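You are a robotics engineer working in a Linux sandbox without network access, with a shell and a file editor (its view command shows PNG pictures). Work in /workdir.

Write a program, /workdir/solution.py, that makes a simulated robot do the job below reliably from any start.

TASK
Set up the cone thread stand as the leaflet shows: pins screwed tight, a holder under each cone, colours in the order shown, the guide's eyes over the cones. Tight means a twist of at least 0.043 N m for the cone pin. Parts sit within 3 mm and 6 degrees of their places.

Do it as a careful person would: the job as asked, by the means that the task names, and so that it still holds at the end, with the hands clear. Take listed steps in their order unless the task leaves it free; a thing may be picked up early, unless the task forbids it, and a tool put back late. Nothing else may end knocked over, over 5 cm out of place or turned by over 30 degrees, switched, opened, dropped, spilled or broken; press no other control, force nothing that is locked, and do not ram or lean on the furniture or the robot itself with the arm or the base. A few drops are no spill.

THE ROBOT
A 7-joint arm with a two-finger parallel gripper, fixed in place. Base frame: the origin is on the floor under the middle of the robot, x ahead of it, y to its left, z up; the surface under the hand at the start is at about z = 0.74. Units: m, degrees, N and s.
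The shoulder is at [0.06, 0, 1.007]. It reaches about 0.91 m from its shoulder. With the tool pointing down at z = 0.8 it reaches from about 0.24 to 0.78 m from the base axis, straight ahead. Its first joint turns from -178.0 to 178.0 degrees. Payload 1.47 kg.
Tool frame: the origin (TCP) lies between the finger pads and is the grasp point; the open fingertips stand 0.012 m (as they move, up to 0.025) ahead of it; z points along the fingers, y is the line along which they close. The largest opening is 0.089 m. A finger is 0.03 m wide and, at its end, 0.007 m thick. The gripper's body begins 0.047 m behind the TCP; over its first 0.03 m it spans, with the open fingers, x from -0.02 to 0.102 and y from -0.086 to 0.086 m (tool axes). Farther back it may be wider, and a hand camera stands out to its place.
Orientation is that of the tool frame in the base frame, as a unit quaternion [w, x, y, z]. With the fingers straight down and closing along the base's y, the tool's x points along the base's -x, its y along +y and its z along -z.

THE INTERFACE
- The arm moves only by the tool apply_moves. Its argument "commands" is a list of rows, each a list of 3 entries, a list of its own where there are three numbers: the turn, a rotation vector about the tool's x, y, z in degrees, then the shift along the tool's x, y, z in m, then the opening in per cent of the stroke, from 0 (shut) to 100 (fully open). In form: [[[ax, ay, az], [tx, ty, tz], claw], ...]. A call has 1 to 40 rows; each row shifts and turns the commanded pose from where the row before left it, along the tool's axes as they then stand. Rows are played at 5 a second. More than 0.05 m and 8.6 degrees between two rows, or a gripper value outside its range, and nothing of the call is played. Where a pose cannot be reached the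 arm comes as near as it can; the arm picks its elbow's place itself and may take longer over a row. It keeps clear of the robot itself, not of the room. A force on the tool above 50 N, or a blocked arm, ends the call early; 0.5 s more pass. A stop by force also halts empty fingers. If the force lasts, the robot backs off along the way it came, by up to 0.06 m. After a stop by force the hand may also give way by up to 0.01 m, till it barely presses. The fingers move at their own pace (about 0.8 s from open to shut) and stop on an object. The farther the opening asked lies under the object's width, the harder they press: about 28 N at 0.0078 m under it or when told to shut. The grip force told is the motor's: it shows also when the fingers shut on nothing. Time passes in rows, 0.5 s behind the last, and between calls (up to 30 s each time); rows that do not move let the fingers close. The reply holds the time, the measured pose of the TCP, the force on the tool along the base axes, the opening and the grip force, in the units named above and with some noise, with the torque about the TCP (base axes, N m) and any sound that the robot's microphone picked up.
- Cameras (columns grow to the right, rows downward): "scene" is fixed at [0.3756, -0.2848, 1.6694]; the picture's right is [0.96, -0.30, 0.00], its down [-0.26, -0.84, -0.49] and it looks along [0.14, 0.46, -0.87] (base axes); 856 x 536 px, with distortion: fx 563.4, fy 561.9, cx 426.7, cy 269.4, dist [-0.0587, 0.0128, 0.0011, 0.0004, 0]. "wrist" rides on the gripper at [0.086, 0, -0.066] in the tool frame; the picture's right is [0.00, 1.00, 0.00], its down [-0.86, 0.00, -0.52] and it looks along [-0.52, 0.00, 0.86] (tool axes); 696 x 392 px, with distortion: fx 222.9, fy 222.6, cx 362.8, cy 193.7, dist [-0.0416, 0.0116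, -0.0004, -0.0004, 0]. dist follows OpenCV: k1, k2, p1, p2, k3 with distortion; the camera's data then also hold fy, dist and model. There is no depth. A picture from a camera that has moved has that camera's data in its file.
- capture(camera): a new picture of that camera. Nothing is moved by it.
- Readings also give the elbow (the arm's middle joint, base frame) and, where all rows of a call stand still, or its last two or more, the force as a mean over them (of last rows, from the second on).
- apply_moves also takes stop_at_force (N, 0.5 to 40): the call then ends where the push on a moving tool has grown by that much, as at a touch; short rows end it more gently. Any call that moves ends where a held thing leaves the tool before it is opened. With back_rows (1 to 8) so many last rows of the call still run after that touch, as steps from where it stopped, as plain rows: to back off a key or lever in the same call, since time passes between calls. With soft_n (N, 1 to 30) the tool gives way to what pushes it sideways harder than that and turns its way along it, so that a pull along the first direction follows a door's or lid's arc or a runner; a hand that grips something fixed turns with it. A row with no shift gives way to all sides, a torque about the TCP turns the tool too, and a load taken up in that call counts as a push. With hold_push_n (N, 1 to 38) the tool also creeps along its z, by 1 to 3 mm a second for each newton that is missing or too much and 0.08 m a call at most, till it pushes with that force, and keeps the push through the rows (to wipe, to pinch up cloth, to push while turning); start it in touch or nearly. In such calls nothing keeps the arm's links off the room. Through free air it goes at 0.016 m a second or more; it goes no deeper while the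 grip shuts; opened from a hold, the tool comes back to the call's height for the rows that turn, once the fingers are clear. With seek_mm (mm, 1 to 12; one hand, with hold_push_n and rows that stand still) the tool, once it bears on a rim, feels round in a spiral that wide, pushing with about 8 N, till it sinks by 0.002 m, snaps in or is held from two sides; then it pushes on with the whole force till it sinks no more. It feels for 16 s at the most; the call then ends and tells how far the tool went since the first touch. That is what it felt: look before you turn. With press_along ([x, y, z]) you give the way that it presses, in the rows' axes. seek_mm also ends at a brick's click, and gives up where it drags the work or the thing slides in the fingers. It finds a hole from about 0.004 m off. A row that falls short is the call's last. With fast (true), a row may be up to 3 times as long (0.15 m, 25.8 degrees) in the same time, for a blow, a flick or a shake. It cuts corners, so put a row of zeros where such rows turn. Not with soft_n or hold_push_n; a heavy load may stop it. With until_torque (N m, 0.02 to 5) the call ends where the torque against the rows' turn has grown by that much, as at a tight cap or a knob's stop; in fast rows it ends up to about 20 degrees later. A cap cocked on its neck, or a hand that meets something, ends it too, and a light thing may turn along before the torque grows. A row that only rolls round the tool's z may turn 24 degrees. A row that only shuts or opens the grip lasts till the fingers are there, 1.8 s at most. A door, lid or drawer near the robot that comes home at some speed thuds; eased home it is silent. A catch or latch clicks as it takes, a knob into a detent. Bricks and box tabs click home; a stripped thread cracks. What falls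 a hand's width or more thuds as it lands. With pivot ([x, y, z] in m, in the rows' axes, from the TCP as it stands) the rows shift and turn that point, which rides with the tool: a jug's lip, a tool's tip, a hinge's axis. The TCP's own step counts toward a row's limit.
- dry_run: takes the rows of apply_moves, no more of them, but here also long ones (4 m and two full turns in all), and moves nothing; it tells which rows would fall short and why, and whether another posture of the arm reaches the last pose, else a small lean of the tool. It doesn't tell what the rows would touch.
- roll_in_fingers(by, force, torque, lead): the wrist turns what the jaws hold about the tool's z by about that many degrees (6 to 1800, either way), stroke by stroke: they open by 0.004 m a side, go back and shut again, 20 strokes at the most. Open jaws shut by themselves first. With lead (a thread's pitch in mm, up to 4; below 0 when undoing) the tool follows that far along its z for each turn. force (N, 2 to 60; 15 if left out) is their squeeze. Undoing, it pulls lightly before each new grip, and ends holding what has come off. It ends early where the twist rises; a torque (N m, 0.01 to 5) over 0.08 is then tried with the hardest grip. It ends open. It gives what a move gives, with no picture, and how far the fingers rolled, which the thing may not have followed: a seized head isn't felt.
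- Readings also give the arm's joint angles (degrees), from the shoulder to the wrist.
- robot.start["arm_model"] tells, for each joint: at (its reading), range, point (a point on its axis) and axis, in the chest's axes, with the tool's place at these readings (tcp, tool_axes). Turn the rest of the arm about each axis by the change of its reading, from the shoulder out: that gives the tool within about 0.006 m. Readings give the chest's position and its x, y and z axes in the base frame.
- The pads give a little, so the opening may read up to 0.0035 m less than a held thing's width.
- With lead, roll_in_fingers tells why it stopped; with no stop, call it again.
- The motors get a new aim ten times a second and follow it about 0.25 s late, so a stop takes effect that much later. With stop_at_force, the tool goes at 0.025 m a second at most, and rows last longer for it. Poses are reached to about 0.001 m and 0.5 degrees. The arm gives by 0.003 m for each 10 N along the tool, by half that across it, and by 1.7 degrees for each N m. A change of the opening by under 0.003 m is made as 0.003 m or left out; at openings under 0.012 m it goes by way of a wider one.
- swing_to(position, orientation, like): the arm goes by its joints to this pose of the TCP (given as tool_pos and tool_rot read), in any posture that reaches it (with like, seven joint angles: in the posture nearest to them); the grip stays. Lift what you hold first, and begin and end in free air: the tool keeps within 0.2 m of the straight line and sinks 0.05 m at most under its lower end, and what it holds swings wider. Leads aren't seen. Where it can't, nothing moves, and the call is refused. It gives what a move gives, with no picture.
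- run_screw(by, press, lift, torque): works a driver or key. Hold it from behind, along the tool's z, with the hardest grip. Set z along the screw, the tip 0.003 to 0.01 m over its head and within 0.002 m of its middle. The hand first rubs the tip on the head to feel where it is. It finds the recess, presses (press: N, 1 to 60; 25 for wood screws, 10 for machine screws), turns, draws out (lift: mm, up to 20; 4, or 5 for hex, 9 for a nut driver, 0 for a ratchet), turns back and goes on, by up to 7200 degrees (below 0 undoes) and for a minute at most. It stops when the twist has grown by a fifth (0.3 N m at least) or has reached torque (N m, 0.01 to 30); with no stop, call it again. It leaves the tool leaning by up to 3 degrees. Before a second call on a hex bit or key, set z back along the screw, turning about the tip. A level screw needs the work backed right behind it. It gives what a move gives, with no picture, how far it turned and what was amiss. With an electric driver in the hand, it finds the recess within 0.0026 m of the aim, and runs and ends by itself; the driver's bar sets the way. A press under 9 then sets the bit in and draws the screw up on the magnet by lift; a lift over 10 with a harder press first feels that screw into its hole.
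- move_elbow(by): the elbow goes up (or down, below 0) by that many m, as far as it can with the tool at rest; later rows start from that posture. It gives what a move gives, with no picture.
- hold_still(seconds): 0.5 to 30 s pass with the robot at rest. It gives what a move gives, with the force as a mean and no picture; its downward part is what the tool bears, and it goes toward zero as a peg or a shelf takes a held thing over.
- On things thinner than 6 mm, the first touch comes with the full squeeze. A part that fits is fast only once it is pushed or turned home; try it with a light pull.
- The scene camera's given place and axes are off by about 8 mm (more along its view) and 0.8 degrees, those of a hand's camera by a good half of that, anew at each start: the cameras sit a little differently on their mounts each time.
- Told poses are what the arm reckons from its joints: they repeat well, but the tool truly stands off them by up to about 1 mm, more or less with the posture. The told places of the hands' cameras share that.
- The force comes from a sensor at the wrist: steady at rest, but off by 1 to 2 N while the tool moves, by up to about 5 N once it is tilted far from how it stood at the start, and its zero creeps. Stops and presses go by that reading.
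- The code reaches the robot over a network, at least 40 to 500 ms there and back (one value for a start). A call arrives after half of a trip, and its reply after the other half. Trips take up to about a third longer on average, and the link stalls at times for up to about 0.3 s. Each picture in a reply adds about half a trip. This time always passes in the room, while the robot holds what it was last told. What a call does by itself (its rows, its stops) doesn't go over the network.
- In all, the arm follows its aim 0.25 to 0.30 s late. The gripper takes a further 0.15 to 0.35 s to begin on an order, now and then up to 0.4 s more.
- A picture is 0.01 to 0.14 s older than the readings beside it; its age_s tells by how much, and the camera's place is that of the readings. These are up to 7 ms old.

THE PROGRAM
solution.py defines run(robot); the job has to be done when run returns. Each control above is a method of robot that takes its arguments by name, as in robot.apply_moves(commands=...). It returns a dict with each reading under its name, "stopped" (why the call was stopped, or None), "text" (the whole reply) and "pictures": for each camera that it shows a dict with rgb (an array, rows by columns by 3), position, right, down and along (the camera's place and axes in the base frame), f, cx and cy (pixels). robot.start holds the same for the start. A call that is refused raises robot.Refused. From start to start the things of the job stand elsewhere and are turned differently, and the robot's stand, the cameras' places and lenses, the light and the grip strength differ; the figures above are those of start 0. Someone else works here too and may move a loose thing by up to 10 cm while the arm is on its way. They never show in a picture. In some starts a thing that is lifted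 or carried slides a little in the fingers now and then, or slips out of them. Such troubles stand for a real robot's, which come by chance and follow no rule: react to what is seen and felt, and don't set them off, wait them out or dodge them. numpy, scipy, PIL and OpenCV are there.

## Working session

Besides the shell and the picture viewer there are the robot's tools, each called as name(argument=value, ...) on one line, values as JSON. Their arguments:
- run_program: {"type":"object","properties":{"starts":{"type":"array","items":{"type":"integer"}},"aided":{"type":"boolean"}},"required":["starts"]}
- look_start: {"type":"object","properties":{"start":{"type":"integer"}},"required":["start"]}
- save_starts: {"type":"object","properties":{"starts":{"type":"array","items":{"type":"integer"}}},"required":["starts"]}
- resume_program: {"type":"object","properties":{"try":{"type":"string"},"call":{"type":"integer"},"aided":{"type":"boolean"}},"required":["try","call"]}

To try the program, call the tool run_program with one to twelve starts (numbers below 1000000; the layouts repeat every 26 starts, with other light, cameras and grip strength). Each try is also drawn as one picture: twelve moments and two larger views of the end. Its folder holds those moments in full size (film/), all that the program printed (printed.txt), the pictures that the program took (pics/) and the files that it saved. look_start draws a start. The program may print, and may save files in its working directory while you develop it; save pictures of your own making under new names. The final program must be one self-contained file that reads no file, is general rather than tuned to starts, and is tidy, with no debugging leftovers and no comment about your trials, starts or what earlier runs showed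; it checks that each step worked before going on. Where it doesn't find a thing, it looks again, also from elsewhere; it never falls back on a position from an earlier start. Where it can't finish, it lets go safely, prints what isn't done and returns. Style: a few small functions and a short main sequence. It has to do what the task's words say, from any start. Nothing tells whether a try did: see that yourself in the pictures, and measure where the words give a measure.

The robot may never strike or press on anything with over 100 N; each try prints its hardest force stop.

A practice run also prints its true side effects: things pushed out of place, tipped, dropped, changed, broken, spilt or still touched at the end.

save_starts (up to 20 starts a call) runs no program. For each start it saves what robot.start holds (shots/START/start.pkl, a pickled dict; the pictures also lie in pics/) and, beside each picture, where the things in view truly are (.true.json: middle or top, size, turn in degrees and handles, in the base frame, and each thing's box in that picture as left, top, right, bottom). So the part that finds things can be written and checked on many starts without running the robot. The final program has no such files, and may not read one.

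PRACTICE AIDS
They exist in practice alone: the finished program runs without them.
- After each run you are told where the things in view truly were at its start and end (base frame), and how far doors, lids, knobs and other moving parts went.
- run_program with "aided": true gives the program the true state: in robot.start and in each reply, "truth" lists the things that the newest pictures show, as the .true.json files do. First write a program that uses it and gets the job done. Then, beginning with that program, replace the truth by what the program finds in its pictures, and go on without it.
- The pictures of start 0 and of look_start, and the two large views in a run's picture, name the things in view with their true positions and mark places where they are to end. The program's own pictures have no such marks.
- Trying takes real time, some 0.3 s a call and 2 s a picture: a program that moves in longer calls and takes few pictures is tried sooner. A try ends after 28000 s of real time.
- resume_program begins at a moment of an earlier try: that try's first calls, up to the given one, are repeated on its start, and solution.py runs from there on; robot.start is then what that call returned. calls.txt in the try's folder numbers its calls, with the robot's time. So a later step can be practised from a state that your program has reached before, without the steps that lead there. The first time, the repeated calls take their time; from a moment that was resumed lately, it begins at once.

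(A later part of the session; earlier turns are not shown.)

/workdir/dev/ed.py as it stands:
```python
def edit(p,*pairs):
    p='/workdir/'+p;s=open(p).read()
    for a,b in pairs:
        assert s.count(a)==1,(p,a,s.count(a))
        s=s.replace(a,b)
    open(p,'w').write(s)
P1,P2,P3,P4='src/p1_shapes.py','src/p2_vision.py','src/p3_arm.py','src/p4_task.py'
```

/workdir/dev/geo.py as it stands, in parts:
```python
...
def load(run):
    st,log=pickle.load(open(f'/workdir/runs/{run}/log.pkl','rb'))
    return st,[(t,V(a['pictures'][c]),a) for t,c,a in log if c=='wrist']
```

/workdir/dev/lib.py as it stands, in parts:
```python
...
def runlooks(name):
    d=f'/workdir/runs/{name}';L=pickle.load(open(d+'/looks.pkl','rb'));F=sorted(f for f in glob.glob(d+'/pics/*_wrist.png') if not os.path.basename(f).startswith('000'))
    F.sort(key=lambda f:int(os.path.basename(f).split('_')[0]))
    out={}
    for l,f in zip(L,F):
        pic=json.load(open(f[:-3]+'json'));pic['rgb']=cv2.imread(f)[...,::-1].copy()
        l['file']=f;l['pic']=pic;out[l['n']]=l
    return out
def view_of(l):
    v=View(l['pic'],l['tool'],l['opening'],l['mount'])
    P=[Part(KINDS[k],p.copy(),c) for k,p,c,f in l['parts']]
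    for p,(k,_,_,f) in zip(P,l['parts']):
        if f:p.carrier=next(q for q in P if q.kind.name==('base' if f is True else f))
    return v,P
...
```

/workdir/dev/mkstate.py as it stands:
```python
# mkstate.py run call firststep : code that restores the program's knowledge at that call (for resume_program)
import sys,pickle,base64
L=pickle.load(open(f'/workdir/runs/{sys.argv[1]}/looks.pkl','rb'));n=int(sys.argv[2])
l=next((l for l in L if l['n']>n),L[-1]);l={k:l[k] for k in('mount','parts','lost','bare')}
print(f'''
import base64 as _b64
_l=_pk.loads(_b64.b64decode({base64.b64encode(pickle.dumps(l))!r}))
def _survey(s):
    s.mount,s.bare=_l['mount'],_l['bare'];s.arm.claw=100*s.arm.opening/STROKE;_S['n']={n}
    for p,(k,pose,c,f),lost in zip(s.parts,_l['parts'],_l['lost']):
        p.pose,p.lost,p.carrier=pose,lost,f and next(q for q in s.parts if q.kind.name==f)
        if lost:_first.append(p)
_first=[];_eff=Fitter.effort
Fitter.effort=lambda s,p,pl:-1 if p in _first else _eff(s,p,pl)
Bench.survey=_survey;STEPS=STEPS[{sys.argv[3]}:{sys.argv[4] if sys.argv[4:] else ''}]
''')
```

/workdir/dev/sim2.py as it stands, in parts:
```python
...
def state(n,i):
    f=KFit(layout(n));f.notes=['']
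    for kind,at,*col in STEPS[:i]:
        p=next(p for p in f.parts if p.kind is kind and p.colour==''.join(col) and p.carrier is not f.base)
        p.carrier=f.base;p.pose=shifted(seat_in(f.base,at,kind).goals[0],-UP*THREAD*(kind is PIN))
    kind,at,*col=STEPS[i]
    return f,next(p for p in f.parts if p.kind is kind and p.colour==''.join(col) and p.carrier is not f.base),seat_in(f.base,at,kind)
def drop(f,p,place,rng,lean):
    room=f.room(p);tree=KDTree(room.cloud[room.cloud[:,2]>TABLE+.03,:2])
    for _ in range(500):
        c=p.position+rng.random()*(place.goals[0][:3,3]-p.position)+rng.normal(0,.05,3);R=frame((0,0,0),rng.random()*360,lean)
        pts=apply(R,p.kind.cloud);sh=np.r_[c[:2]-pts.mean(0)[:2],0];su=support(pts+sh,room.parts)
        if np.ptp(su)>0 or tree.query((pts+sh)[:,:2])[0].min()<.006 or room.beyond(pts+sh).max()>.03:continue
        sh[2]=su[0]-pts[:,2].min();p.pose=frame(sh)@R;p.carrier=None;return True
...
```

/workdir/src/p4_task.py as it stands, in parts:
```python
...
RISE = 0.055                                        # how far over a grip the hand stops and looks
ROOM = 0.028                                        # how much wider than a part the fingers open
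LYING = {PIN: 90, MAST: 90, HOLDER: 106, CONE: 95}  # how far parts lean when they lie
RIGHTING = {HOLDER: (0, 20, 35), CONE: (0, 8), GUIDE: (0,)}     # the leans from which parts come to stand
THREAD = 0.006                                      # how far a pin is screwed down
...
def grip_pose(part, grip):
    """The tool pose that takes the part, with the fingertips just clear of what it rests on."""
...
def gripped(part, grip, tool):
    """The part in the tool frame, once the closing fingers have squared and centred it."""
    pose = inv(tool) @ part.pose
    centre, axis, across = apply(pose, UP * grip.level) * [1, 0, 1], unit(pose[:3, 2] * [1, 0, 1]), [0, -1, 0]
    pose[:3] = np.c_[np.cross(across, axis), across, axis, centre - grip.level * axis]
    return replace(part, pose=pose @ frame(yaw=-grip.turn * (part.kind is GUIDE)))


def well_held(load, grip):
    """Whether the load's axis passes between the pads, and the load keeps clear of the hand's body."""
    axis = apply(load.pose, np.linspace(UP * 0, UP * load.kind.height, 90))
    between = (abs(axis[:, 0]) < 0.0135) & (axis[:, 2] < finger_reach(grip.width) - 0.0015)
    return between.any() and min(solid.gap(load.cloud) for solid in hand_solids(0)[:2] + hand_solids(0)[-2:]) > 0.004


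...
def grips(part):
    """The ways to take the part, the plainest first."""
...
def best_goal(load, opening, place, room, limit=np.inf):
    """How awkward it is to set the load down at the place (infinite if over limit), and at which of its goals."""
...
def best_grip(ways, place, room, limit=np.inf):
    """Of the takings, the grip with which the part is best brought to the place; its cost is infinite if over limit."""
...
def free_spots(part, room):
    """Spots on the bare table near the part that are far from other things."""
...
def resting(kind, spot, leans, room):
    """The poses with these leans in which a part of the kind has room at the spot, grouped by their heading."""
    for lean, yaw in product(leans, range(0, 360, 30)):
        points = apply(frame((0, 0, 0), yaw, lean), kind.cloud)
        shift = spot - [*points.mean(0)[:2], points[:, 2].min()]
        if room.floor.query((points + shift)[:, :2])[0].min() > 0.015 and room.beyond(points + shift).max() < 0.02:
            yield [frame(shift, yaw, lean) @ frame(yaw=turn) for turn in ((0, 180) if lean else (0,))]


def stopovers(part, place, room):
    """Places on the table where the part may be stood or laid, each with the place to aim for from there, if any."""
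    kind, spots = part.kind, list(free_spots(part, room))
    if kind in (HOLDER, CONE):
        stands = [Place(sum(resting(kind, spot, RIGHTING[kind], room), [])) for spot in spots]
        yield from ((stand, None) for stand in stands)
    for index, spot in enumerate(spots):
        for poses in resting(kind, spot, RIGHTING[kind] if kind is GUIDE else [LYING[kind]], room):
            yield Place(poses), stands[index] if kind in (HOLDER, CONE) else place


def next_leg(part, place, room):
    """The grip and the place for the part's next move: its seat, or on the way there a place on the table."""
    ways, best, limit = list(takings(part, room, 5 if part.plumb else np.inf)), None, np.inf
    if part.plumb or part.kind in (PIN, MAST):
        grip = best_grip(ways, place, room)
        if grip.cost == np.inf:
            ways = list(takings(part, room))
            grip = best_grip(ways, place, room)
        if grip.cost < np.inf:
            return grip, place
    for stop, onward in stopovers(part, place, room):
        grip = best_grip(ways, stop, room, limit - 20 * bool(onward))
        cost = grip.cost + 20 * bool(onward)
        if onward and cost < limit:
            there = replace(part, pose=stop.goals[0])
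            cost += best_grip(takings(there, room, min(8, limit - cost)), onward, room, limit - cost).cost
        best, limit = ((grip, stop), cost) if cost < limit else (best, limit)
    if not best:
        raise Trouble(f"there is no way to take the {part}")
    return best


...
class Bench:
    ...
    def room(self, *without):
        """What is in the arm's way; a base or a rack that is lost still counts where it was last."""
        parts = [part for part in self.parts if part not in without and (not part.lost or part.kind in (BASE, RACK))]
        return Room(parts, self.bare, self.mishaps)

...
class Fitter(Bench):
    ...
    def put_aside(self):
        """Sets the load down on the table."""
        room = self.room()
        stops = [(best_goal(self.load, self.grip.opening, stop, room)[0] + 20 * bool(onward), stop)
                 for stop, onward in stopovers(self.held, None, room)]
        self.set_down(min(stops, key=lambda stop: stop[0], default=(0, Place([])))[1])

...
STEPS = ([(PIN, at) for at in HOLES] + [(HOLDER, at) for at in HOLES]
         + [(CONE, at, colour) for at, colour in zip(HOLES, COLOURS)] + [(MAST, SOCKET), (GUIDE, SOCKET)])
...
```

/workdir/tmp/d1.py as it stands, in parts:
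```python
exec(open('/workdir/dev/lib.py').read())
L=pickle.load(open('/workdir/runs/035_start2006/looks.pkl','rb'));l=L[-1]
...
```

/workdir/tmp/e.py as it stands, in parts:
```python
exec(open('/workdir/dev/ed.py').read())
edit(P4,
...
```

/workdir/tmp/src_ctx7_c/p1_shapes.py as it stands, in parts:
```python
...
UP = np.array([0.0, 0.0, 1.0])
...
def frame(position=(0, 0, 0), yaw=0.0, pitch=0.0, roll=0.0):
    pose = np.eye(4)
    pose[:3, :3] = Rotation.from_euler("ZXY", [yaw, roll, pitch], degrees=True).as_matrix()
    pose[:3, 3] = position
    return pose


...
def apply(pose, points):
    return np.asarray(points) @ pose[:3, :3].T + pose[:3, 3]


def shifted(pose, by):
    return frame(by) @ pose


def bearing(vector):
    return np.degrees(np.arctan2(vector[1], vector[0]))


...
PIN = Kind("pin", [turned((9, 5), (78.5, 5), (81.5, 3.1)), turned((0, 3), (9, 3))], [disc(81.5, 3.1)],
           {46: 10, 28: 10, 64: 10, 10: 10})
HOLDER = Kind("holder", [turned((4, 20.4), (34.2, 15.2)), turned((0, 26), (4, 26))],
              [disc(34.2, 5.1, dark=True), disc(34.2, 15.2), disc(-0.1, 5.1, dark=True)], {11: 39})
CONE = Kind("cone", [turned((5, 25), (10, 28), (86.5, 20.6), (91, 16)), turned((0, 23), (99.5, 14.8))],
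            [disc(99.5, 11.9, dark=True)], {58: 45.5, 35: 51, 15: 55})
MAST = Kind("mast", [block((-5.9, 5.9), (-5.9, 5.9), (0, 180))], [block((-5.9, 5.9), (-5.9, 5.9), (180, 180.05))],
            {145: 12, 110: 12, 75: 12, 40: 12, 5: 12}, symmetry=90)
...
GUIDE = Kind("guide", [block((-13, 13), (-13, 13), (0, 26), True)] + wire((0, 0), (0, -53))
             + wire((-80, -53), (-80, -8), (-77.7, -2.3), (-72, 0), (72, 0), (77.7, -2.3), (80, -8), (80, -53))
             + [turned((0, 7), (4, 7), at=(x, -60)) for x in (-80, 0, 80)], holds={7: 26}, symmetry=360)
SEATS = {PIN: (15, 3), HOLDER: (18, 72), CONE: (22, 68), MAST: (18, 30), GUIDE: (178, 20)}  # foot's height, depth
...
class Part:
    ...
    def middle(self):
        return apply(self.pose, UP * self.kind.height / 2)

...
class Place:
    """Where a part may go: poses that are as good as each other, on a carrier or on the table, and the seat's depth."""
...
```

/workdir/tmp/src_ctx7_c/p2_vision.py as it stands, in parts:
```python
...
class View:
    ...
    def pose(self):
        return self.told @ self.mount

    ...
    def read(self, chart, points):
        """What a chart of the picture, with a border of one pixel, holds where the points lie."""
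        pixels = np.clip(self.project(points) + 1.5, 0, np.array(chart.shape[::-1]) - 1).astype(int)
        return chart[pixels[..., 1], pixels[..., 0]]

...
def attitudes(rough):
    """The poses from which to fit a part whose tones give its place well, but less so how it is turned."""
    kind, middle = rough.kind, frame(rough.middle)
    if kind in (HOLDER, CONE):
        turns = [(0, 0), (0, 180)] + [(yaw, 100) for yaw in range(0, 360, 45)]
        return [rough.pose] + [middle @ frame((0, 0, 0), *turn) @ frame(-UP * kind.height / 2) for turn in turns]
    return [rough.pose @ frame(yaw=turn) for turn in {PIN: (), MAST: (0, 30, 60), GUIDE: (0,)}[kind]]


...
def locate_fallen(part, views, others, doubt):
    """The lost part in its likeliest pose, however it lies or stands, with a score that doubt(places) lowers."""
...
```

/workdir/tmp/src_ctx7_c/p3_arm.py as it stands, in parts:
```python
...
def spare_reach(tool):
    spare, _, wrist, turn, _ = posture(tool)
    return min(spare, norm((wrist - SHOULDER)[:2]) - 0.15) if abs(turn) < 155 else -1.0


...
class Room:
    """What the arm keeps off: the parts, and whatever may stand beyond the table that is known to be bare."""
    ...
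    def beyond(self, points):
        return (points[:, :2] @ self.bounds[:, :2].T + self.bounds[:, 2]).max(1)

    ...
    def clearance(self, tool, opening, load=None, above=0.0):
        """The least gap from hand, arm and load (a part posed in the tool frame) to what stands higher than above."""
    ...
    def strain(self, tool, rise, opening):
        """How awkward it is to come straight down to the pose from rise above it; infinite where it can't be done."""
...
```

```bash
cd /workdir && sed -n 274,360p src/p2_vision.py; sed -n '/^class\|^def /p' dev/t2.py; cat t2.sh
```

```text
def spine(*heights):
    return [(0, 0, z) for z in heights]


def flanks(*rings):
    return [(0, side * radius, z) for z, radius in rings for side in (-1, 1)]


def taper(foot, top, count, out=0):
    """Points on both flanks from one (height, radius) to another, moved out by so many mm."""
    return flanks(*np.linspace(foot, top, count) + [0, out])


SURE, FAINT = 0.45, 0.28                            # the scores above which a lost part is, or may be, found
LEAST = {PIN: 0.7, MAST: 1.1, HOLDER: 0.2, CONE: 0.6, GUIDE: 0.6}       # tone scores worth a closer look
EYES = [(x + dx, y - 60, 2) for x in (-80, 0, 80) for dx, y, _ in ring(5, 0, 3)]
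BODIES = {          # tones, the points that show them while the part's x faces the camera, and their weight
    PIN: [("shine", spine(*range(12, 80, 6)), 1), ("not shine", taper((20, 8), (70, 8), 3) + spine(4, 86), 0.5),
          ("edge", spine(0, 3), 0.2), ("not edge", spine(-8, 90), 0.2)],
    MAST: [("odd", spine(*range(5, 180, 14)), 0.6), ("edge", taper((5, 7), (175, 7), 8), 0.6),
           ("not edge", taper((15, 17), (165, 17), 4), 0.4), ("not odd", spine(-7, -14, 187, 194), 0.3)],
    HOLDER: [("grey", ring(22, 2, 6) + ring(12, 31, 6), 0.8), ("dark", spine(0, 34), 0.3),
             ("edge", flanks((2, 26)) + taper((15, 18.5), (33, 15.4), 3), 0.5),
             ("not grey", taper((2, 32), (34, 21), 3) + ring(22, -8, 4) + ring(12, 42, 4), 0.6)],
    CONE: [("{}", taper((14, 28), (82, 21), 4, -5) + spine(14, 48), 1.1),
           ("not {}", taper((14, 28), (82, 21), 4, 4) + ring(24, -2, 4) + ring(16, 100, 4), 0.8)],
    GUIDE: [("slate", ring(9, 6, 6) + ring(9, 21, 6), 0.5), ("not slate", ring(28, 13, 6), 0.3),
            ("edge", WIRES + EYES, 0.6),
            ("not edge", [(x, y, 2) for x in (-100, -40, 40, 100) for y in (-30, -60, 25)], 0.5)],
}


def toned_points(views, charts, doubt, random, count):
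    """Points over the table, drawn the more often the more of the views' charts have their tone there."""
    points = []
    for view, chart in zip(views, charts):
        pixels = np.argwhere(chart.T >= chart.max() - abs(chart.max()) / 2) - 1.0
        points.append(view.points_on(random.choice(pixels, count), TABLE + 0.15 * random.random(count) ** 2))
    points = np.vstack(points)
    odds = np.exp(4 * np.mean([view.read(chart, points) for view, chart in zip(views, charts)], 0) - 8 * doubt(points))
    return random.choice(points, count, p=odds / odds.sum())


def tumbles(part, views, others, doubt):
    """The part at rest in the poses, likeliest first, in which it has its tones in all the pictures."""
    kind, random, count = part.kind, np.random.default_rng(0), 20000
    charts = [[view.evidence(tone.format(part.colour), others) for tone, *_ in BODIES[kind]] for view in views]
    middle = UP * kind.height / 2
    probes = [np.array(points) * MM - middle for _, points, _ in BODIES[kind]]
    rim = random.choice(kind.cloud, 60) - middle

    def settled(places, turns):
        points = places[:, None] + rim @ turns.inv().as_matrix()
        return places + UP * (support(points, others) - points[..., 2]).max(1)[:, None]

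    def merits(places, turns):
        total, axes = -doubt(places) - 2 * (places[:, 2] - support(places, others)), turns.inv().as_matrix()
        total += 0.5 * (kind is MAST) * axes[:, 2, 2] ** 4     # it shows less of its tones where it stands
        for view, shown in zip(views, charts):
            if kind is not GUIDE:
                axes[:, 1] = unit(np.cross(axes[:, 2], view.eye - places))
                axes[:, 0] = np.cross(axes[:, 1], axes[:, 2])
            for chart, points, (*_, weight) in zip(shown, probes, BODIES[kind]):
                total += weight / len(views) * view.read(chart, places[:, None] + points @ axes).mean(1)
        return total

    places = toned_points(views, [shown[0] for shown in charts], doubt, random, count)
    turns = Rotation.from_euler("ZYZ", random.normal(0, [9, 0.1, 9], (count, 3))
                                + random.integers(0, 3, (count, 1)) * [0, np.pi / 2, 0])
    places = settled(places - turns.apply(random.choice(probes[0], count)), turns)
    scores = merits(places, turns)
    for kept, spread in ((2000, 8), (1000, 6), (500, 5), (300, 4), (200, 3), (200, 2), (200, 1)):
        best = np.argsort(-scores)[:kept]
        places, turns, scores = places[best], turns[best], scores[best]
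        for _ in range(8):
            jolts = random.normal(0, spread * MM, (2, kept, 3))
            turned_to = Rotation.from_rotvec(jolts[1] / abs(probes[0]).max()) * turns
            moved_to = settled(places + jolts[0], turned_to)
            gains = (merits(moved_to, turned_to) - scores).clip(0)
            places[gains > 0], turns[gains > 0], scores = moved_to[gains > 0], turned_to[gains > 0], scores + gains
    changes = np.c_[places - turns.apply(middle), turns.as_rotvec()]
    return [replace(part, pose=nudge(changes[index]), score=scores[index]) for index in np.argsort(-scores)]


def attitudes(rough):
export OMP_NUM_THREADS=1; (OUT=tmp/a.png python3 dev/t2.py pin mast guide > tmp/o1.txt 2>&1 &  OUT=tmp/b.png python3 dev/t2.py holder cone  > tmp/o2.txt 2>&1; wait); cat tmp/o1.txt tmp/o2.txt | sed 's/\. / /g; s/  */ /g'
```

```bash
cd /workdir && cat > tmp/e1.py <<'E'
exec(open('/workdir/dev/ed.py').read())
edit(P4,
('''LYING = {PIN: 90, MAST: 90, HOLDER: 106, CONE: 95}  # how far parts lean when they lie
''','''LYING = {PIN: 90, MAST: 90, HOLDER: 106, CONE: 95, GUIDE: 90}   # how far parts lean when they lie
'''),
('''    for lean, yaw in product(leans, range(0, 360, 30)):
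        points = apply(frame((0, 0, 0), yaw, lean), kind.cloud)
''','''    for lean, yaw in product(leans, range(0, 360, 30)):
        turns = (-90,) if kind is GUIDE else (0, 180) if lean else (0,)         # the guide lies with its eyes up
        poses = [frame((0, 0, 0), yaw, lean) @ frame(yaw=turn) for turn in turns]
        points = apply(poses[0], kind.cloud)
'''),
('''            yield [frame(shift, yaw, lean) @ frame(yaw=turn) for turn in ((0, 180) if lean else (0,))]
''','''            yield [shifted(pose, shift) for pose in poses]
'''),
('''    """Places on the table where the part may be stood or laid, each with the place to aim for from there, if any."""
    kind, spots = part.kind, list(free_spots(part, room))
    if kind in (HOLDER, CONE):
        stands = [Place(sum(resting(kind, spot, RIGHTING[kind], room), [])) for spot in spots]
        yield from ((stand, None) for stand in stands)
    for index, spot in enumerate(spots):
        for poses in resting(kind, spot, RIGHTING[kind] if kind is GUIDE else [LYING[kind]], room):
            yield Place(poses), stands[index] if kind in (HOLDER, CONE) else place
''','''    """Places on the table to stand or lay the part, each with its cost and the place to aim for from there, if any."""
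    kind, spots = part.kind, list(free_spots(part, room))
    stands = [Place(sum(resting(kind, spot, RIGHTING.get(kind, ()), room), [])) for spot in spots]
    for stand in stands:
        yield from [(Place([pose]), 0, place) for pose in stand.poses] if kind is GUIDE else [(stand, 0, None)]
    for spot, stand in zip(spots, stands):
        for poses in resting(kind, spot, [LYING[kind]], room):
            yield Place(poses), 20, stand if kind in RIGHTING else place
'''),
('''    for stop, onward in stopovers(part, place, room):
        grip = best_grip(ways, stop, room, limit - 20 * bool(onward))
        cost = grip.cost + 20 * bool(onward)
''','''    for stop, cost, onward in stopovers(part, place, room):
        grip = best_grip(ways, stop, room, limit - cost)
        cost += grip.cost
'''),
('''        stops = [(best_goal(self.load, self.grip.opening, stop, room)[0] + 20 * bool(onward), stop)
                 for stop, onward in stopovers(self.held, None, room)]
''','''        stops = [(best_goal(self.load, self.grip.opening, stop, room)[0] + cost, stop)
                 for stop, cost, _ in stopovers(self.held, None, room)]
'''))
edit(P1,('holds={7: 26}, symmetry=360)','holds={7: 26, 14: 26}, symmetry=360)'))
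E
python3 tmp/e1.py; sed -i 's/R=frame((0,0,0),rng.random()\*360,lean)$/R=frame((0,0,0),rng.random()*360,lean)@frame(yaw=-90*(p.kind is GUIDE))/' dev/sim2.py; grep -n "R=frame" dev/sim2.py | cut -c1-50; export OMP_NUM_THREADS=1; time timeout 560 python3 dev/sim2.py guide:90:20
```

```text
14:        c=p.position+rng.random()*(place.goals[
guide:90:20 0 L22.10 r0.70 rel12   G45sL7:13/21>table45 G-30L14:11/3>table60 G:2/23 gap 23 reach 25 bend 15 cpu 16
guide:90:20 1 L12.10 r0.73 rel-147   G15L7:5/8>table15 G-30L14:11/3>table60 G:2/23 gap 21 reach 42 bend 32 cpu 22
guide:90:20 2 L21.10 r0.83 rel161   G30L7:9/23>table30 G-30L7:8/3>table60 G:2/23 gap 22 reach 15 bend 15 cpu 33
guide:90:20 3 L21.10 r0.83 rel-179   G45L14:18/15>table-45 G:2/23 gap 22 reach 15 bend 7 cpu 9
guide:90:20 4 L18.10 r0.65 rel24   GsL14:11/15>table0 G-30L7:8/3>table60 G:2/23 gap 20 reach 42 bend 22 cpu 29
guide:90:20 5 L17.10 r0.62 rel107   FAIL there is no way to tak gap 1000 reach 1000 bend 99 cpu 0
guide:90:20 6 L11.10 r0.62 rel69   G15L7:3/6>table15 G60L7:8/3>table-30 G:2/23 gap 23 reach 54 bend 25 cpu 42
guide:90:20 7 L24.10 r0.51 rel115   G15L7:3/9>table15 G60L7:8/3>table-30 G:2/23 gap 21 reach 99 bend 29 cpu 39
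guide:90:20 8 L18.10 r0.81 rel78   FAIL there is no way to tak gap 1000 reach 1000 bend 99 cpu 0
guide:90:20 9 L10.10 r0.71 rel-85   GL14:5/14>table0 G45L14:12/4>table-45 G:2/23 gap 21 reach 7 bend 23 cpu 25
guide:90:20 10 L20.10 r0.64 rel-41   GL14:3/3>table0 G-30L7:11/3>table60 G:2/23 gap 23 reach 15 bend 33 cpu 14
guide:90:20 11 L3.10 r0.85 rel83   FAIL there is no way to tak gap 1000 reach 1000 bend 99 cpu 0
guide:90:20 12 L15.10 r0.77 rel65   G45L7:9/12>table45 G-30L7:8/3>table60 G15:2/23 gap 22 reach 8 bend 20 cpu 23
guide:90:20 13 L23.10 r0.60 rel-71   FAIL there is no way to tak gap 1000 reach 1000 bend 99 cpu 0
guide:90:20 14 L3.10 r0.77 rel-78   FAIL there is no way to tak gap 1000 reach 1000 bend 99 cpu 0
guide:90:20 15 L24.10 r0.51 rel32   G45sL14:16/15>table-45 G:2/23 gap 21 reach 25 bend 41 cpu 8
guide:90:20 16 L14.10 r0.34 rel112   G15L7:3/5>table15 G-30L7:8/3>table60 G:2/23 gap 21 reach 93 bend 21 cpu 51
guide:90:20 17 L19.10 r0.62 rel77   G15L7:3/6>table15 G45L14:11/4>table-45 G:2/23 gap 22 reach 41 bend 13 cpu 34
guide:90:20 18 L23.10 r0.67 rel-158   G-30L14:16/5>table60 G15:2/23 gap 21 reach 77 bend 15 cpu 7
guide:90:20 19 L15.10 r0.74 rel-175   G15L7n:11/14>table15 G-30L7:8/3>table60 G15:2/23 gap 21 reach 50 bend 16 cpu 32
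real	6m24.518s
user	6m23.909s
sys	0m0.154s
```

```bash
cd /workdir && cat > tmp/d2.py <<'E'
import sys;sys.argv=sys.argv[:1]
exec(open('/workdir/dev/sim2.py').read().rsplit("if __na"+"me__",1)[0])
np.set_printoptions(precision=3)
for j in (5,13,14):
    rng=np.random.default_rng(j);n=int(rng.integers(26));i=int(rng.choice([i for i,s in enumerate(STEPS) if s[0] is GUIDE]))
    f,g,place=state(n,i);drop(f,g,place,rng,90.);room=f.room(g)
    print(j,'in base',apply(inv(f.base.pose),g.middle),'floor',room.floor.query(g.middle[:2])[0])
    for gr in grips(g):
        if gr.skew or gr.opening>.05 or gr.level>.01:continue
        t=grip_pose(g,gr);ld=gripped(g,gr,t)
        print(' ',gr.turn,gr.tilt,'spare %.3f'%(spare_reach(t)),'clear %.3f'%room.clearance(t,gr.opening),'strain %.1f'%room.strain(t,RISE,gr.opening),well_held(ld,gr))
E
OMP_NUM_THREADS=1 python3 tmp/d2.py
```

```text
5 in base [0.051 0.1   0.013] floor 0.03254479176620219
  90 0 spare 0.110 clear -0.004 strain inf False
  270 0 spare 0.110 clear -0.004 strain inf False
  90 15 spare 0.087 clear -0.004 strain inf False
  270 15 spare 0.123 clear -0.005 strain inf True
  90 -15 spare 0.123 clear -0.005 strain inf True
  270 -15 spare 0.087 clear -0.012 strain inf False
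  90 30 spare 0.058 clear -0.004 strain inf False
  270 30 spare 0.124 clear -0.005 strain inf True
  90 45 spare 0.026 clear -0.026 strain inf True
  270 45 spare 0.118 clear -0.005 strain inf True
  90 -30 spare 0.124 clear -0.005 strain inf True
  270 -30 spare 0.058 clear -0.014 strain inf False
  90 60 spare -0.005 clear -0.039 strain inf True
  270 60 spare 0.105 clear -0.012 strain inf True
13 in base [-0.246 -0.111  0.013] floor 0.020635326851331057
  90 0 spare 0.126 clear -0.004 strain inf False
  270 0 spare 0.126 clear -0.004 strain inf False
  90 15 spare 0.142 clear -0.003 strain inf False
  270 15 spare 0.098 clear -0.004 strain inf True
  90 -15 spare 0.098 clear -0.004 strain inf True
  270 -15 spare 0.142 clear -0.003 strain inf False
  90 30 spare 0.145 clear -0.001 strain inf False
  270 30 spare 0.064 clear -0.003 strain inf True
  90 45 spare 0.140 clear -0.001 strain inf True
  270 45 spare 0.030 clear -0.003 strain inf True
  90 -30 spare 0.064 clear -0.003 strain inf True
  270 -30 spare 0.145 clear -0.011 strain inf False
  90 60 spare 0.129 clear -0.039 strain inf True
  270 60 spare -0.002 clear -0.012 strain inf True
14 in base [-0.297 -0.049  0.013] floor 0.10268158096287562
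  90 0 spare -0.048 clear 0.043 strain inf False
  270 0 spare -0.048 clear 0.029 strain inf False
  90 15 spare -0.036 clear 0.048 strain inf False
  270 15 spare -0.066 clear 0.036 strain inf True
  90 -15 spare -0.066 clear 0.025 strain inf True
  270 -15 spare -0.036 clear -0.024 strain inf False
  90 30 spare -0.031 clear 0.033 strain inf False
  270 30 spare -0.090 clear 0.029 strain inf True
  90 45 spare -0.032 clear -0.007 strain inf True
  270 45 spare -0.115 clear 0.023 strain inf True
  90 -30 spare -0.090 clear 0.019 strain inf True
  270 -30 spare -0.031 clear -0.055 strain inf False
  90 60 spare -0.041 clear -0.044 strain inf True
  270 60 spare -0.141 clear -0.015 strain inf True
```

```bash
cd /workdir && python3 dev/mkstate.py 035_start2006 448 10 > tmp/state.py && cat build.sh && ./build.sh dev/hook.py tmp/state.py && tail -4 runs/035_start2006/calls.txt | cut -c1-150
```

```text
#!/bin/sh
# build.sh [extra files]: concatenates the sources (and dev extras) into solution.py
cd /workdir && cat src/p1_shapes.py src/p2_vision.py src/p3_arm.py src/p4_task.py "$@" > solution.py && python3 -m py_compile solution.py && wc -l solution.py
1627 solution.py
446 888.3 s dry_run
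447 892.1 s apply_moves
448 892.2 s capture
449 903.1 s apply_moves
```

resume_program(try="035_start2006", call=448)

```text
start 2006: the program ran to its end; ended at 1249 s after 195 calls; force stops 0; side effects: none; picture: runs/036_start2006/film.png
truly, at the start (base frame, m): cone stand base middle [0.515, 0.236, 0.764], turned -118.0 degrees; cone holder middle [0.622, -0.016, 0.757], turned -56.0 degrees; thread cone middle [0.743, 0.355, 0.79], turned -12.0 degrees; cone holder middle [0.702, 0.151, 0.757], turned 92.0 degrees; thread cone middle [0.723, -0.055, 0.79], turned -173.0 degrees; cone holder middle [0.75, 0.061, 0.757], turned 142.0 degrees; thread cone middle [0.506, -0.037, 0.79], turned -62.0 degrees; square mast middle [0.65, 0.425, 0.834], turned -90.0 degrees; thread guide middle [0.54, 0.54, 0.753], turned 4.0 degrees; cone pin middle [0.51, 0.425, 0.784], turned -90.0 degrees; cone pin middle [0.555, 0.425, 0.784], turned -90.0 degrees; cone pin middle [0.6, 0.425, 0.784], turned -90.0 degrees
truly, at the end (base frame, m): cone stand base middle [0.515, 0.236, 0.764], turned -119.0 degrees; cone holder middle [0.499, 0.245, 0.775], turned -79.0 degrees; thread cone middle [0.537, 0.317, 0.812], turned 4.0 degrees; cone holder middle [0.537, 0.315, 0.775], turned 136.0 degrees; thread cone middle [0.5, 0.246, 0.812], turned -125.0 degrees; cone holder middle [0.461, 0.175, 0.775], turned 91.0 degrees; thread cone middle [0.461, 0.176, 0.812], turned -20.0 degrees; square mast middle [0.551, 0.216, 0.848], turned -28.0 degrees; thread guide middle [0.528, 0.229, 0.93], turned -118.0 degrees; cone stand leaflet middle [0.924, 0.236, 0.873], turned -92.0 degrees
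truly, parts that move: pink mailer right inner wall turns from 90 (shut) to 0 (open) degrees: 0 at the start, 0 to 0 on the way, 0 at the end; pink mailer right wall top turns from 90 (shut) to 0 (open) degrees: 0 at the start, 0 to 0 on the way, 0 at the end
Trying again, as the guide isn't where it was.
cpu 79 troubles [(448, 'search guide'), (531, "the guide isn't where it was"), (531, 'search guide'), (561, 'search guide'), (603, 'search guide')]
```

```bash
cd /workdir && grep -v "  \. \|review" runs/036_start2006/log.txt | cut -c1-190
```

```text
 892.2 #448 fit guide (0, 41)
 892.2 #448  search guide[657.7 452.2 799.7] y-34.5 up0 LOST
 892.2 #448   scan guide[657.7 452.2 799.7] y-34.5 up0 LOST [657.7 452.2 812.7]
 905.9 #460     -> [] cpu2.8
 905.9 #460    -> guide[632.4 499.7 760.7] y172.7 up109 LOST score 0.25 mid [630.9 487.4 756.5] [] cpu5.4
 905.9 #460   scan guide[657.7 452.2 799.7] y-34.5 up0 LOST [596.9 310.  740. ]
 925.5 #472     -> ['guide[630.8 487.5 740. ] y-8.1 up0 by 74'] cpu3.4
 925.5 #472    -> guide[630.5 485.7 740.6] y-8.3 up12 score 0.41 mid [630.8 488.4 753.3] [] cpu6.1
 925.5 #472   scan guide[630.8 487.5 740. ] y-8.1 up0 [370.  536.9 740. ]
 948.1 #485     -> [] cpu2.5
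 948.1 #485    -> guide[624.5 482.4 744.9] y-5.7 up18 score 0.22 mid [626.4 485.9 757.2] [] cpu4.3
 948.1 #485   scan guide[630.8 487.5 740. ] y-8.1 up0 [406.4 200.  740. ]
 968.1 #497     -> ['guide[632.5 490.4 740. ] y-8.1 up0 by 3'] cpu2.4
 968.1 #497    -> guide[630.5 488.3 742. ] y-10.6 up0 score 0.45 mid [630.5 488.3 755. ] [] cpu4.7
 968.1 #497   scan guide[632.5 490.4 740. ] y-8.1 up0 [680.   0. 740.]
 990.6 #511     -> [] cpu1.7
 990.6 #511    -> guide[547.4 216.2 916.8] y-115.3 up0 score 0.03 mid [547.4 216.2 929.8] [] cpu3.5
 990.6 #511   scan guide[632.5 490.4 740. ] y-8.1 up0 [460.   0. 740.]
1013.1 #527     -> [] cpu2.1
1013.1 #527    -> guide[428.9 135.3 785.7] y-58.4 up145 score 0.08 mid [427.5 142.7 775.1] [] cpu4.1
1013.1 #527   -> guide[630.5 488.3 742. ] y-10.6 up0 None
1013.1 #527  next_leg guide[630.5 488.3 742. ] y-10.6 up0 place[551.7 215.1 918. ]
1013.1 #527   -> ['grip(turn90 t15 L7 o54 s0 c3.6)', 'place[551.7 215.1 918. ]'] cpu0.2
1013.1 #527  take guide[630.5 488.3 742. ] y-10.6 up0 grip(turn90 t15 L7 o54 s0 c3.6)
1013.1 #527   reach_round guide[630.5 488.3 742. ] y-10.6 up0 grip(turn90 t15 L7 o54 s0 c3.6)
1026.8 #531     -> [] cpu0.4
1026.8 #531    confirm guide[630.5 488.3 742. ] y-10.6 up0
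1026.8 #531     recognise guide[630.5 488.3 742. ] y-10.6 up0 5
1026.8 #531      -> guide[630.6 488.6 742. ] y-7.4 up0 cpu0.1
1026.8 #531     !! TROUBLE the guide isn't where it was 0.31
1026.8 #531  search guide[630.5 488.3 742. ] y-10.6 up0 LOST
1026.8 #531   scan guide[630.5 488.3 742. ] y-10.6 up0 LOST [630.5 488.3 755. ]
1045.0 #544     -> [] cpu2.5
1045.0 #544    -> guide[629.  476.2 753.1] y-8.3 up90 LOST score 0.73 mid [630.9 489.1 753. ] [] cpu4.9
1045.0 #544   -> guide[629.  476.2 753.1] y-8.3 up90 None
1045.0 #544  next_leg guide[629.  476.2 753.1] y-8.3 up90 place[551.7 215.1 918. ]
1045.0 #544   -> ['grip(turn90 t45 L7 o54 s0 c7.1)', 'place[637.4  73.8 753. ] table up90 y32'] cpu15.6
1045.0 #544  take guide[629.  476.2 753.1] y-8.3 up90 grip(turn90 t45 L7 o54 s0 c7.1)
1045.0 #544   reach_round guide[629.  476.2 753.1] y-8.3 up90 grip(turn90 t45 L7 o54 s0 c7.1)
1074.4 #548     -> [] cpu0.2
1082.1 #552  set_down place[637.4  73.8 753. ] table up90 y32
1082.1 #552   aim place[637.4  73.8 753. ] table up90 y32
1090.6 #556    check_load
1090.6 #556     -> load moved [ 0.2 -1.7 -0. ] lean 89.7 y1.1 [0.39, 0.47, 0.31, 0.33, 0.26, 0.23, 0.16, 0.4, 0.23, 0.0] [] est mid [644.7  83.5 782.1]
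1090.6 #556    -> [637.4  73.8 753. ] h-148.4 t-126.9 r90 cpu3.0
1090.6 #556   lower [644.1  87.4 770.2] h60.0 t45.1 0.030
1097.7 #559    -> 0.2
1097.7 #559   let_go
1100.5 #561  search guide[637.4  73.8 753. ] y-30.0 up90 LOST
1100.5 #561   scan guide[637.4  73.8 753. ] y-30.0 up90 LOST [643.9  85.1 753. ]
1118.5 #574     -> [] cpu1.8
1118.5 #574    -> guide[639.3  78.4 747. ] y-30.1 up6 LOST score 0.19 mid [638.6  77.3 759.9] [] cpu4.7
1118.5 #574   scan guide[637.4  73.8 753. ] y-30.0 up90 LOST [680.   0. 740.]
1138.6 #587     -> [] cpu2.1
1138.6 #587    -> guide[637.8  75.9 753.1] y-29.9 up90 LOST score 0.71 mid [644.3  87.2 753.1] [] cpu4.8
1138.6 #587   -> guide[637.8  75.9 753.1] y-29.9 up90 None
1138.6 #587  next_leg guide[637.8  75.9 753.1] y-29.9 up90 place[551.7 215.1 918. ]
1138.6 #587   -> ['grip(turn90 t-30 L7 o54 s0 c8.2)', 'place[672.5   6.2 740. ] table up0 y-60'] cpu3.9
1138.6 #587  take guide[637.8  75.9 753.1] y-29.9 up90 grip(turn90 t-30 L7 o54 s0 c8.2)
1138.6 #587   reach_round guide[637.8  75.9 753.1] y-29.9 up90 grip(turn90 t-30 L7 o54 s0 c8.2)
1152.0 #590     -> [] cpu0.8
1160.2 #594  set_down place[672.5   6.2 740. ] table up0 y-60
1160.2 #594   aim place[672.5   6.2 740. ] table up0 y-60
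1166.9 #598    check_load
1166.9 #598     -> load moved [-0.7 -2.   0. ] lean 0.3 y1.3 [0.72, 0.69, 0.56, 0.69, 0.6, 0.6, 0.69, 0.29, 0.48, 0.64] [] est mid [672.4   3.4 783.5]
1166.9 #598    -> [672.5   6.2 740. ] h120.0 t180.0 cpu1.4
1166.9 #598   lower [657.6  -0.9 772.6] h30.0 t60.2 0.030
1173.7 #601    -> -0.2
1173.7 #601   let_go
1176.4 #603  search guide[672.5   6.2 740. ] y-60.0 up0 LOST
1176.4 #603   scan guide[672.5   6.2 740. ] y-60.0 up0 LOST [672.5   6.2 753. ]
1195.7 #616     -> ['guide[673.    7.6 740. ] y-60.4 up0 by 2'] cpu2.5
1195.7 #616    -> guide[673.3   7.5 740.7] y-60.0 up0 score 0.68 mid [673.3   7.5 753.7] [] cpu5.6
1195.7 #616   -> guide[673.3   7.5 740.7] y-60.0 up0 None
1195.7 #616  next_leg guide[673.3   7.5 740.7] y-60.0 up0 place[551.7 215.1 918. ]
1195.7 #616   -> ['grip(turn90 t0 L7 o54 s0 c1.8)', 'place[551.7 215.1 918. ]'] cpu0.5
1195.7 #616  take guide[673.3   7.5 740.7] y-60.0 up0 grip(turn90 t0 L7 o54 s0 c1.8)
1195.7 #616   reach_round guide[673.3   7.5 740.7] y-60.0 up0 grip(turn90 t0 L7 o54 s0 c1.8)
1208.6 #619     -> [] cpu0.9
1208.6 #619    confirm guide[672.8   6.8 740. ] y-60.0 up0
1208.6 #619     recognise guide[672.8   6.8 740. ] y-60.0 up0 5
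1208.6 #619      -> guide[672.9   6.8 740. ] y-60.1 up0 cpu0.1
1208.6 #619     -> guide[672.9   6.8 740. ] y-60.1 up0 0.6
1214.1 #622    confirm guide[672.9   6.8 740. ] y-60.1 up0 2
1214.1 #622     recognise guide[672.9   6.8 740. ] y-60.1 up0 2
1214.1 #622      -> guide[672.5   6.8 740. ] y-60.4 up0 cpu0.1
1214.1 #622     -> guide[672.5   6.8 740. ] y-60.4 up0 0.77
1217.4 #624  set_down place[551.7 215.1 918. ]
1217.4 #624   aim place[551.7 215.1 918. ]
1224.5 #627    check_load
1224.5 #627     -> load moved [ 0.5 -1.1 -0. ] lean 0.3 y0.7 [0.54, 0.2, 0.09, 0.49, 0.08, 0.1, 0.09, 0.14, 0.14, 0.14] [] est mid [552.8 213.7 969.9]
1224.5 #627    confirm base[515.7 234.6 740. ] y-118.5 up0
1224.5 #627     recognise base[515.7 234.6 740. ] y-118.5 up0 5
1224.5 #627      -> base[516.  234.7 740. ] y-118.5 up0 cpu0.1
1224.5 #627     -> base[515.7 234.6 740. ] y-118.5 up0 0.83
1224.5 #627    -> [551.7 215.1 918. ] h61.5 t180.0 cpu3.1
1224.5 #627   seat [551.8 215.8 950.2] h-28.5 t0.2 place[551.7 215.1 918. ]
1224.5 #627    lower [551.8 215.8 950.2] h-28.5 t0.2 0.038
1230.8 #630     -> 19.8
1230.8 #630    lower [550.  215.8 950.2] h-28.5 t0.2 0.027
1234.9 #633     -> 20.0
1234.9 #633    lower [550.9 214.3 950.2] h-28.5 t0.2 0.027
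1238.9 #636     -> 20.1
1238.9 #636    lower [550.9 217.4 950.2] h-28.5 t0.2 0.027
1244.5 #639     -> 0.0
1244.5 #639   let_go
1247.4 #641   sits guide[551.7 215.1 918. ] y-118.5 up0 LOST
1247.4 #642    -> True 0.61 guide[551.1 215.3 917.8] y-118.1 up0 LOST
1247.4 #642 withdraw
```

View /workdir/runs/036_start2006/film.png

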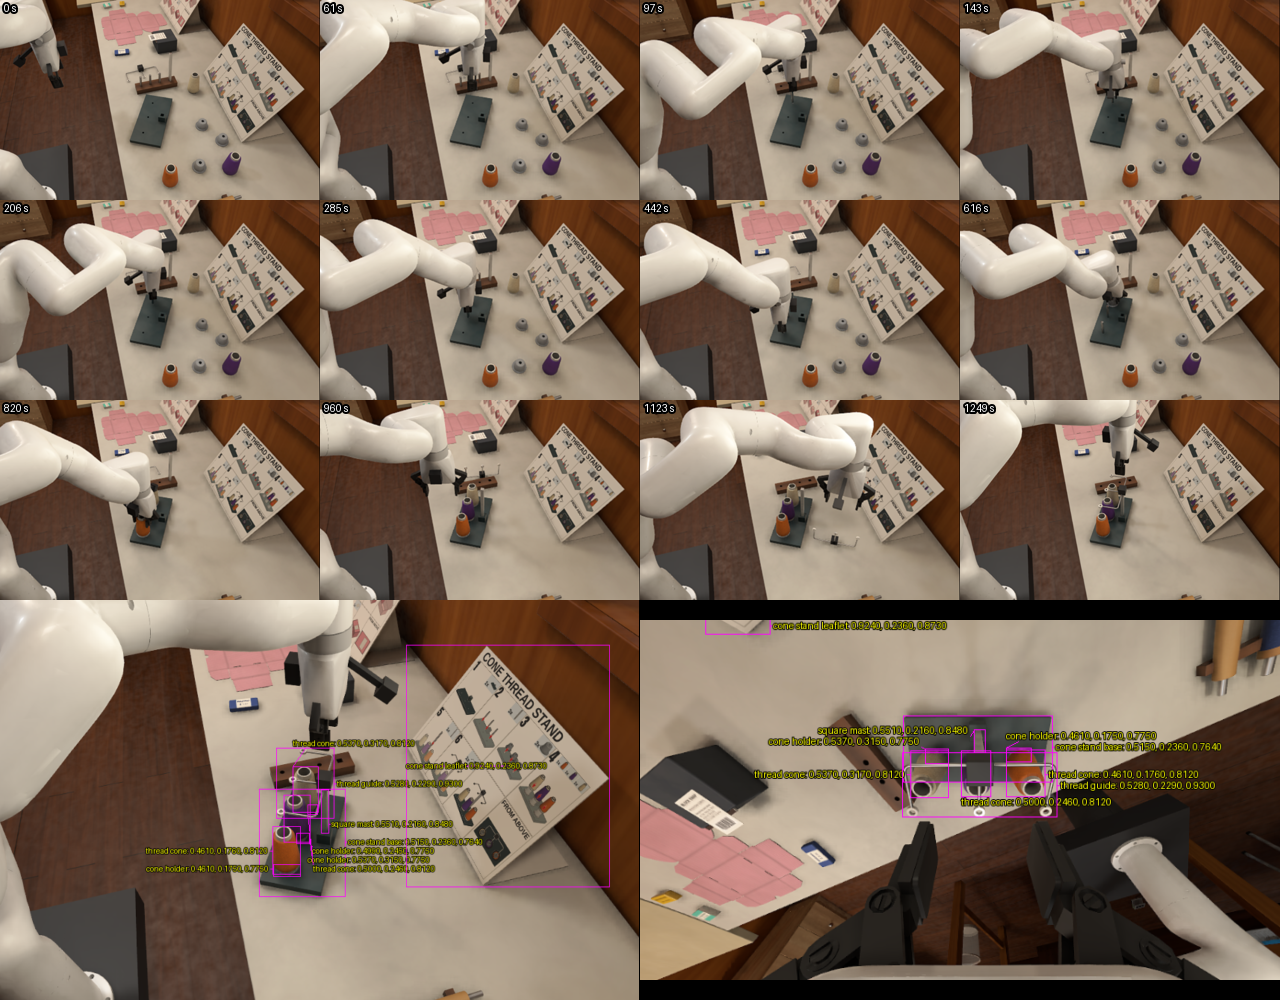

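```bash
cd /workdir && cat > tmp/e2.py <<'E'
exec(open('/workdir/dev/ed.py').read())
edit(P2,
('''    kind, middle = rough.kind, frame(rough.middle)
    if kind in (HOLDER, CONE):
        turns = [(0, 0), (0, 180)] + [(yaw, 100) for yaw in range(0, 360, 45)]
        return [rough.pose] + [middle @ frame((0, 0, 0), *turn) @ frame(-UP * kind.height / 2) for turn in turns]
    return [rough.pose @ frame(yaw=turn) for turn in {PIN: (), MAST: (0, 30, 60), GUIDE: (0,)}[kind]]
''','''    kind, turns = rough.kind, [(0, 0), (0, 180)] + [(yaw, 100) for yaw in range(0, 360, 45)]
    if kind in (PIN, MAST):
        return [rough.pose @ frame(yaw=turn) for turn in (0, 30, 60) if kind is MAST]
    if kind is GUIDE:
        turns = [(bearing(rough.pose[:3, 0]) + yaw, 0, roll) for yaw in (0, 180) for roll in (0, -90, 180)]
    return [rough.pose] + [frame(rough.middle, *turn) @ frame(-UP * kind.height / 2) for turn in turns]
'''))
E
python3 tmp/e2.py; cat > tmp/d3.py <<'E'
exec(open('/workdir/dev/lib.py').read())
np.set_printoptions(precision=1)
for run,ns in (('036_start2006',(460,472,497,544,574,587,616)),('035_start2006',(448,)),('034_start1029',(528,)),('026_start6',(873,))):
    L=runlooks(run);ks=sorted(L)
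    for n in ns:
        try:i=ks.index(n)
        except ValueError:print('no',n);continue
        V=[view_of(L[k])[0] for k in ks[i-3:i+1]];P=view_of(L[n])[1];g=next(p for p in P if p.kind is GUIDE)
        room=Room([p for p in P if p is not g],L[n]['bare']);spot=g.middle
        doubt=lambda pl:(6*room.beyond(pl)).clip(0,.5)+norm((pl-spot)[:,:2],axis=1)
        t=time.time();f=locate_fallen(g,V,[p for p in P if p is not g],doubt)
        print(run,n,f.middle*1e3,'yaw %.0f lean %.0f score %.2f cpu %.0f'%(bearing(f.pose[:3,0]),np.degrees(np.arccos(f.pose[2,2])),f.score,time.time()-t),flush=True)
E
ls runs/036_start2006/pics | head -5; OMP_NUM_THREADS=1 python3 tmp/d3.py
```

```text
499_wrist.json
499_wrist.png
502_wrist.json
502_wrist.png
505_wrist.json
036_start2006 460 [631.2 490.4 753.6] yaw -8 lean 87 score 0.51 cpu 5
036_start2006 472 [631.1 489.4 753.1] yaw -8 lean 90 score 0.52 cpu 5
036_start2006 497 [628.  484.7 753.1] yaw -6 lean 17 score 0.16 cpu 1
036_start2006 544 [630.6 488.7 753. ] yaw -8 lean 90 score 0.51 cpu 5
036_start2006 574 [645.8  81.4 772.9] yaw -133 lean 91 score 0.09 cpu 6
036_start2006 587 [644.1  87.2 753.2] yaw -30 lean 91 score 0.49 cpu 5
036_start2006 616 [674.    5.2 761. ] yaw 121 lean 175 score 0.28 cpu 6
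035_start2006 448 [630.9 489.2 753.1] yaw -8 lean 90 score 0.75 cpu 6
034_start1029 528 [526.8 368.5 754.5] yaw -134 lean 0 score 0.69 cpu 7
026_start6 873 [194.6 492.1 753.1] yaw 37 lean 90 score 0.63 cpu 7
```

```bash
cd /workdir && ls runs/036_start2006/pics/*_wrist.png | wc -l; ls runs/036_start2006/pics | grep -v "wrist" | head; python3 -c "
import pickle;L=pickle.load(open('runs/036_start2006/looks.pkl','rb'));print(len(L),[l['n'] for l in L][:12])"; ls runs/036_start2006/pics/*_wrist.png | head -12 | xargs -n1 basename | tr '\n' ' '; grep capture runs/036_start2006/calls.txt | awk '$1>=445' | head -12 | tr '\n' ';'
```

```text
50
49 [451, 454, 457, 460, 463, 466, 469, 472, 475, 478, 481, 485]
499_wrist.png 502_wrist.png 505_wrist.png 508_wrist.png 511_wrist.png 515_wrist.png 518_wrist.png 521_wrist.png 524_wrist.png 527_wrist.png 530_wrist.png 533_wrist.png 445 888.1 s capture;448 892.2 s capture;451 893.6 s capture;454 897.7 s capture;457 901.8 s capture;460 905.9 s capture;463 913.3 s capture;466 917.4 s capture;469 921.5 s capture;472 925.6 s capture;475 934.8 s capture;478 938.9 s capture;
```

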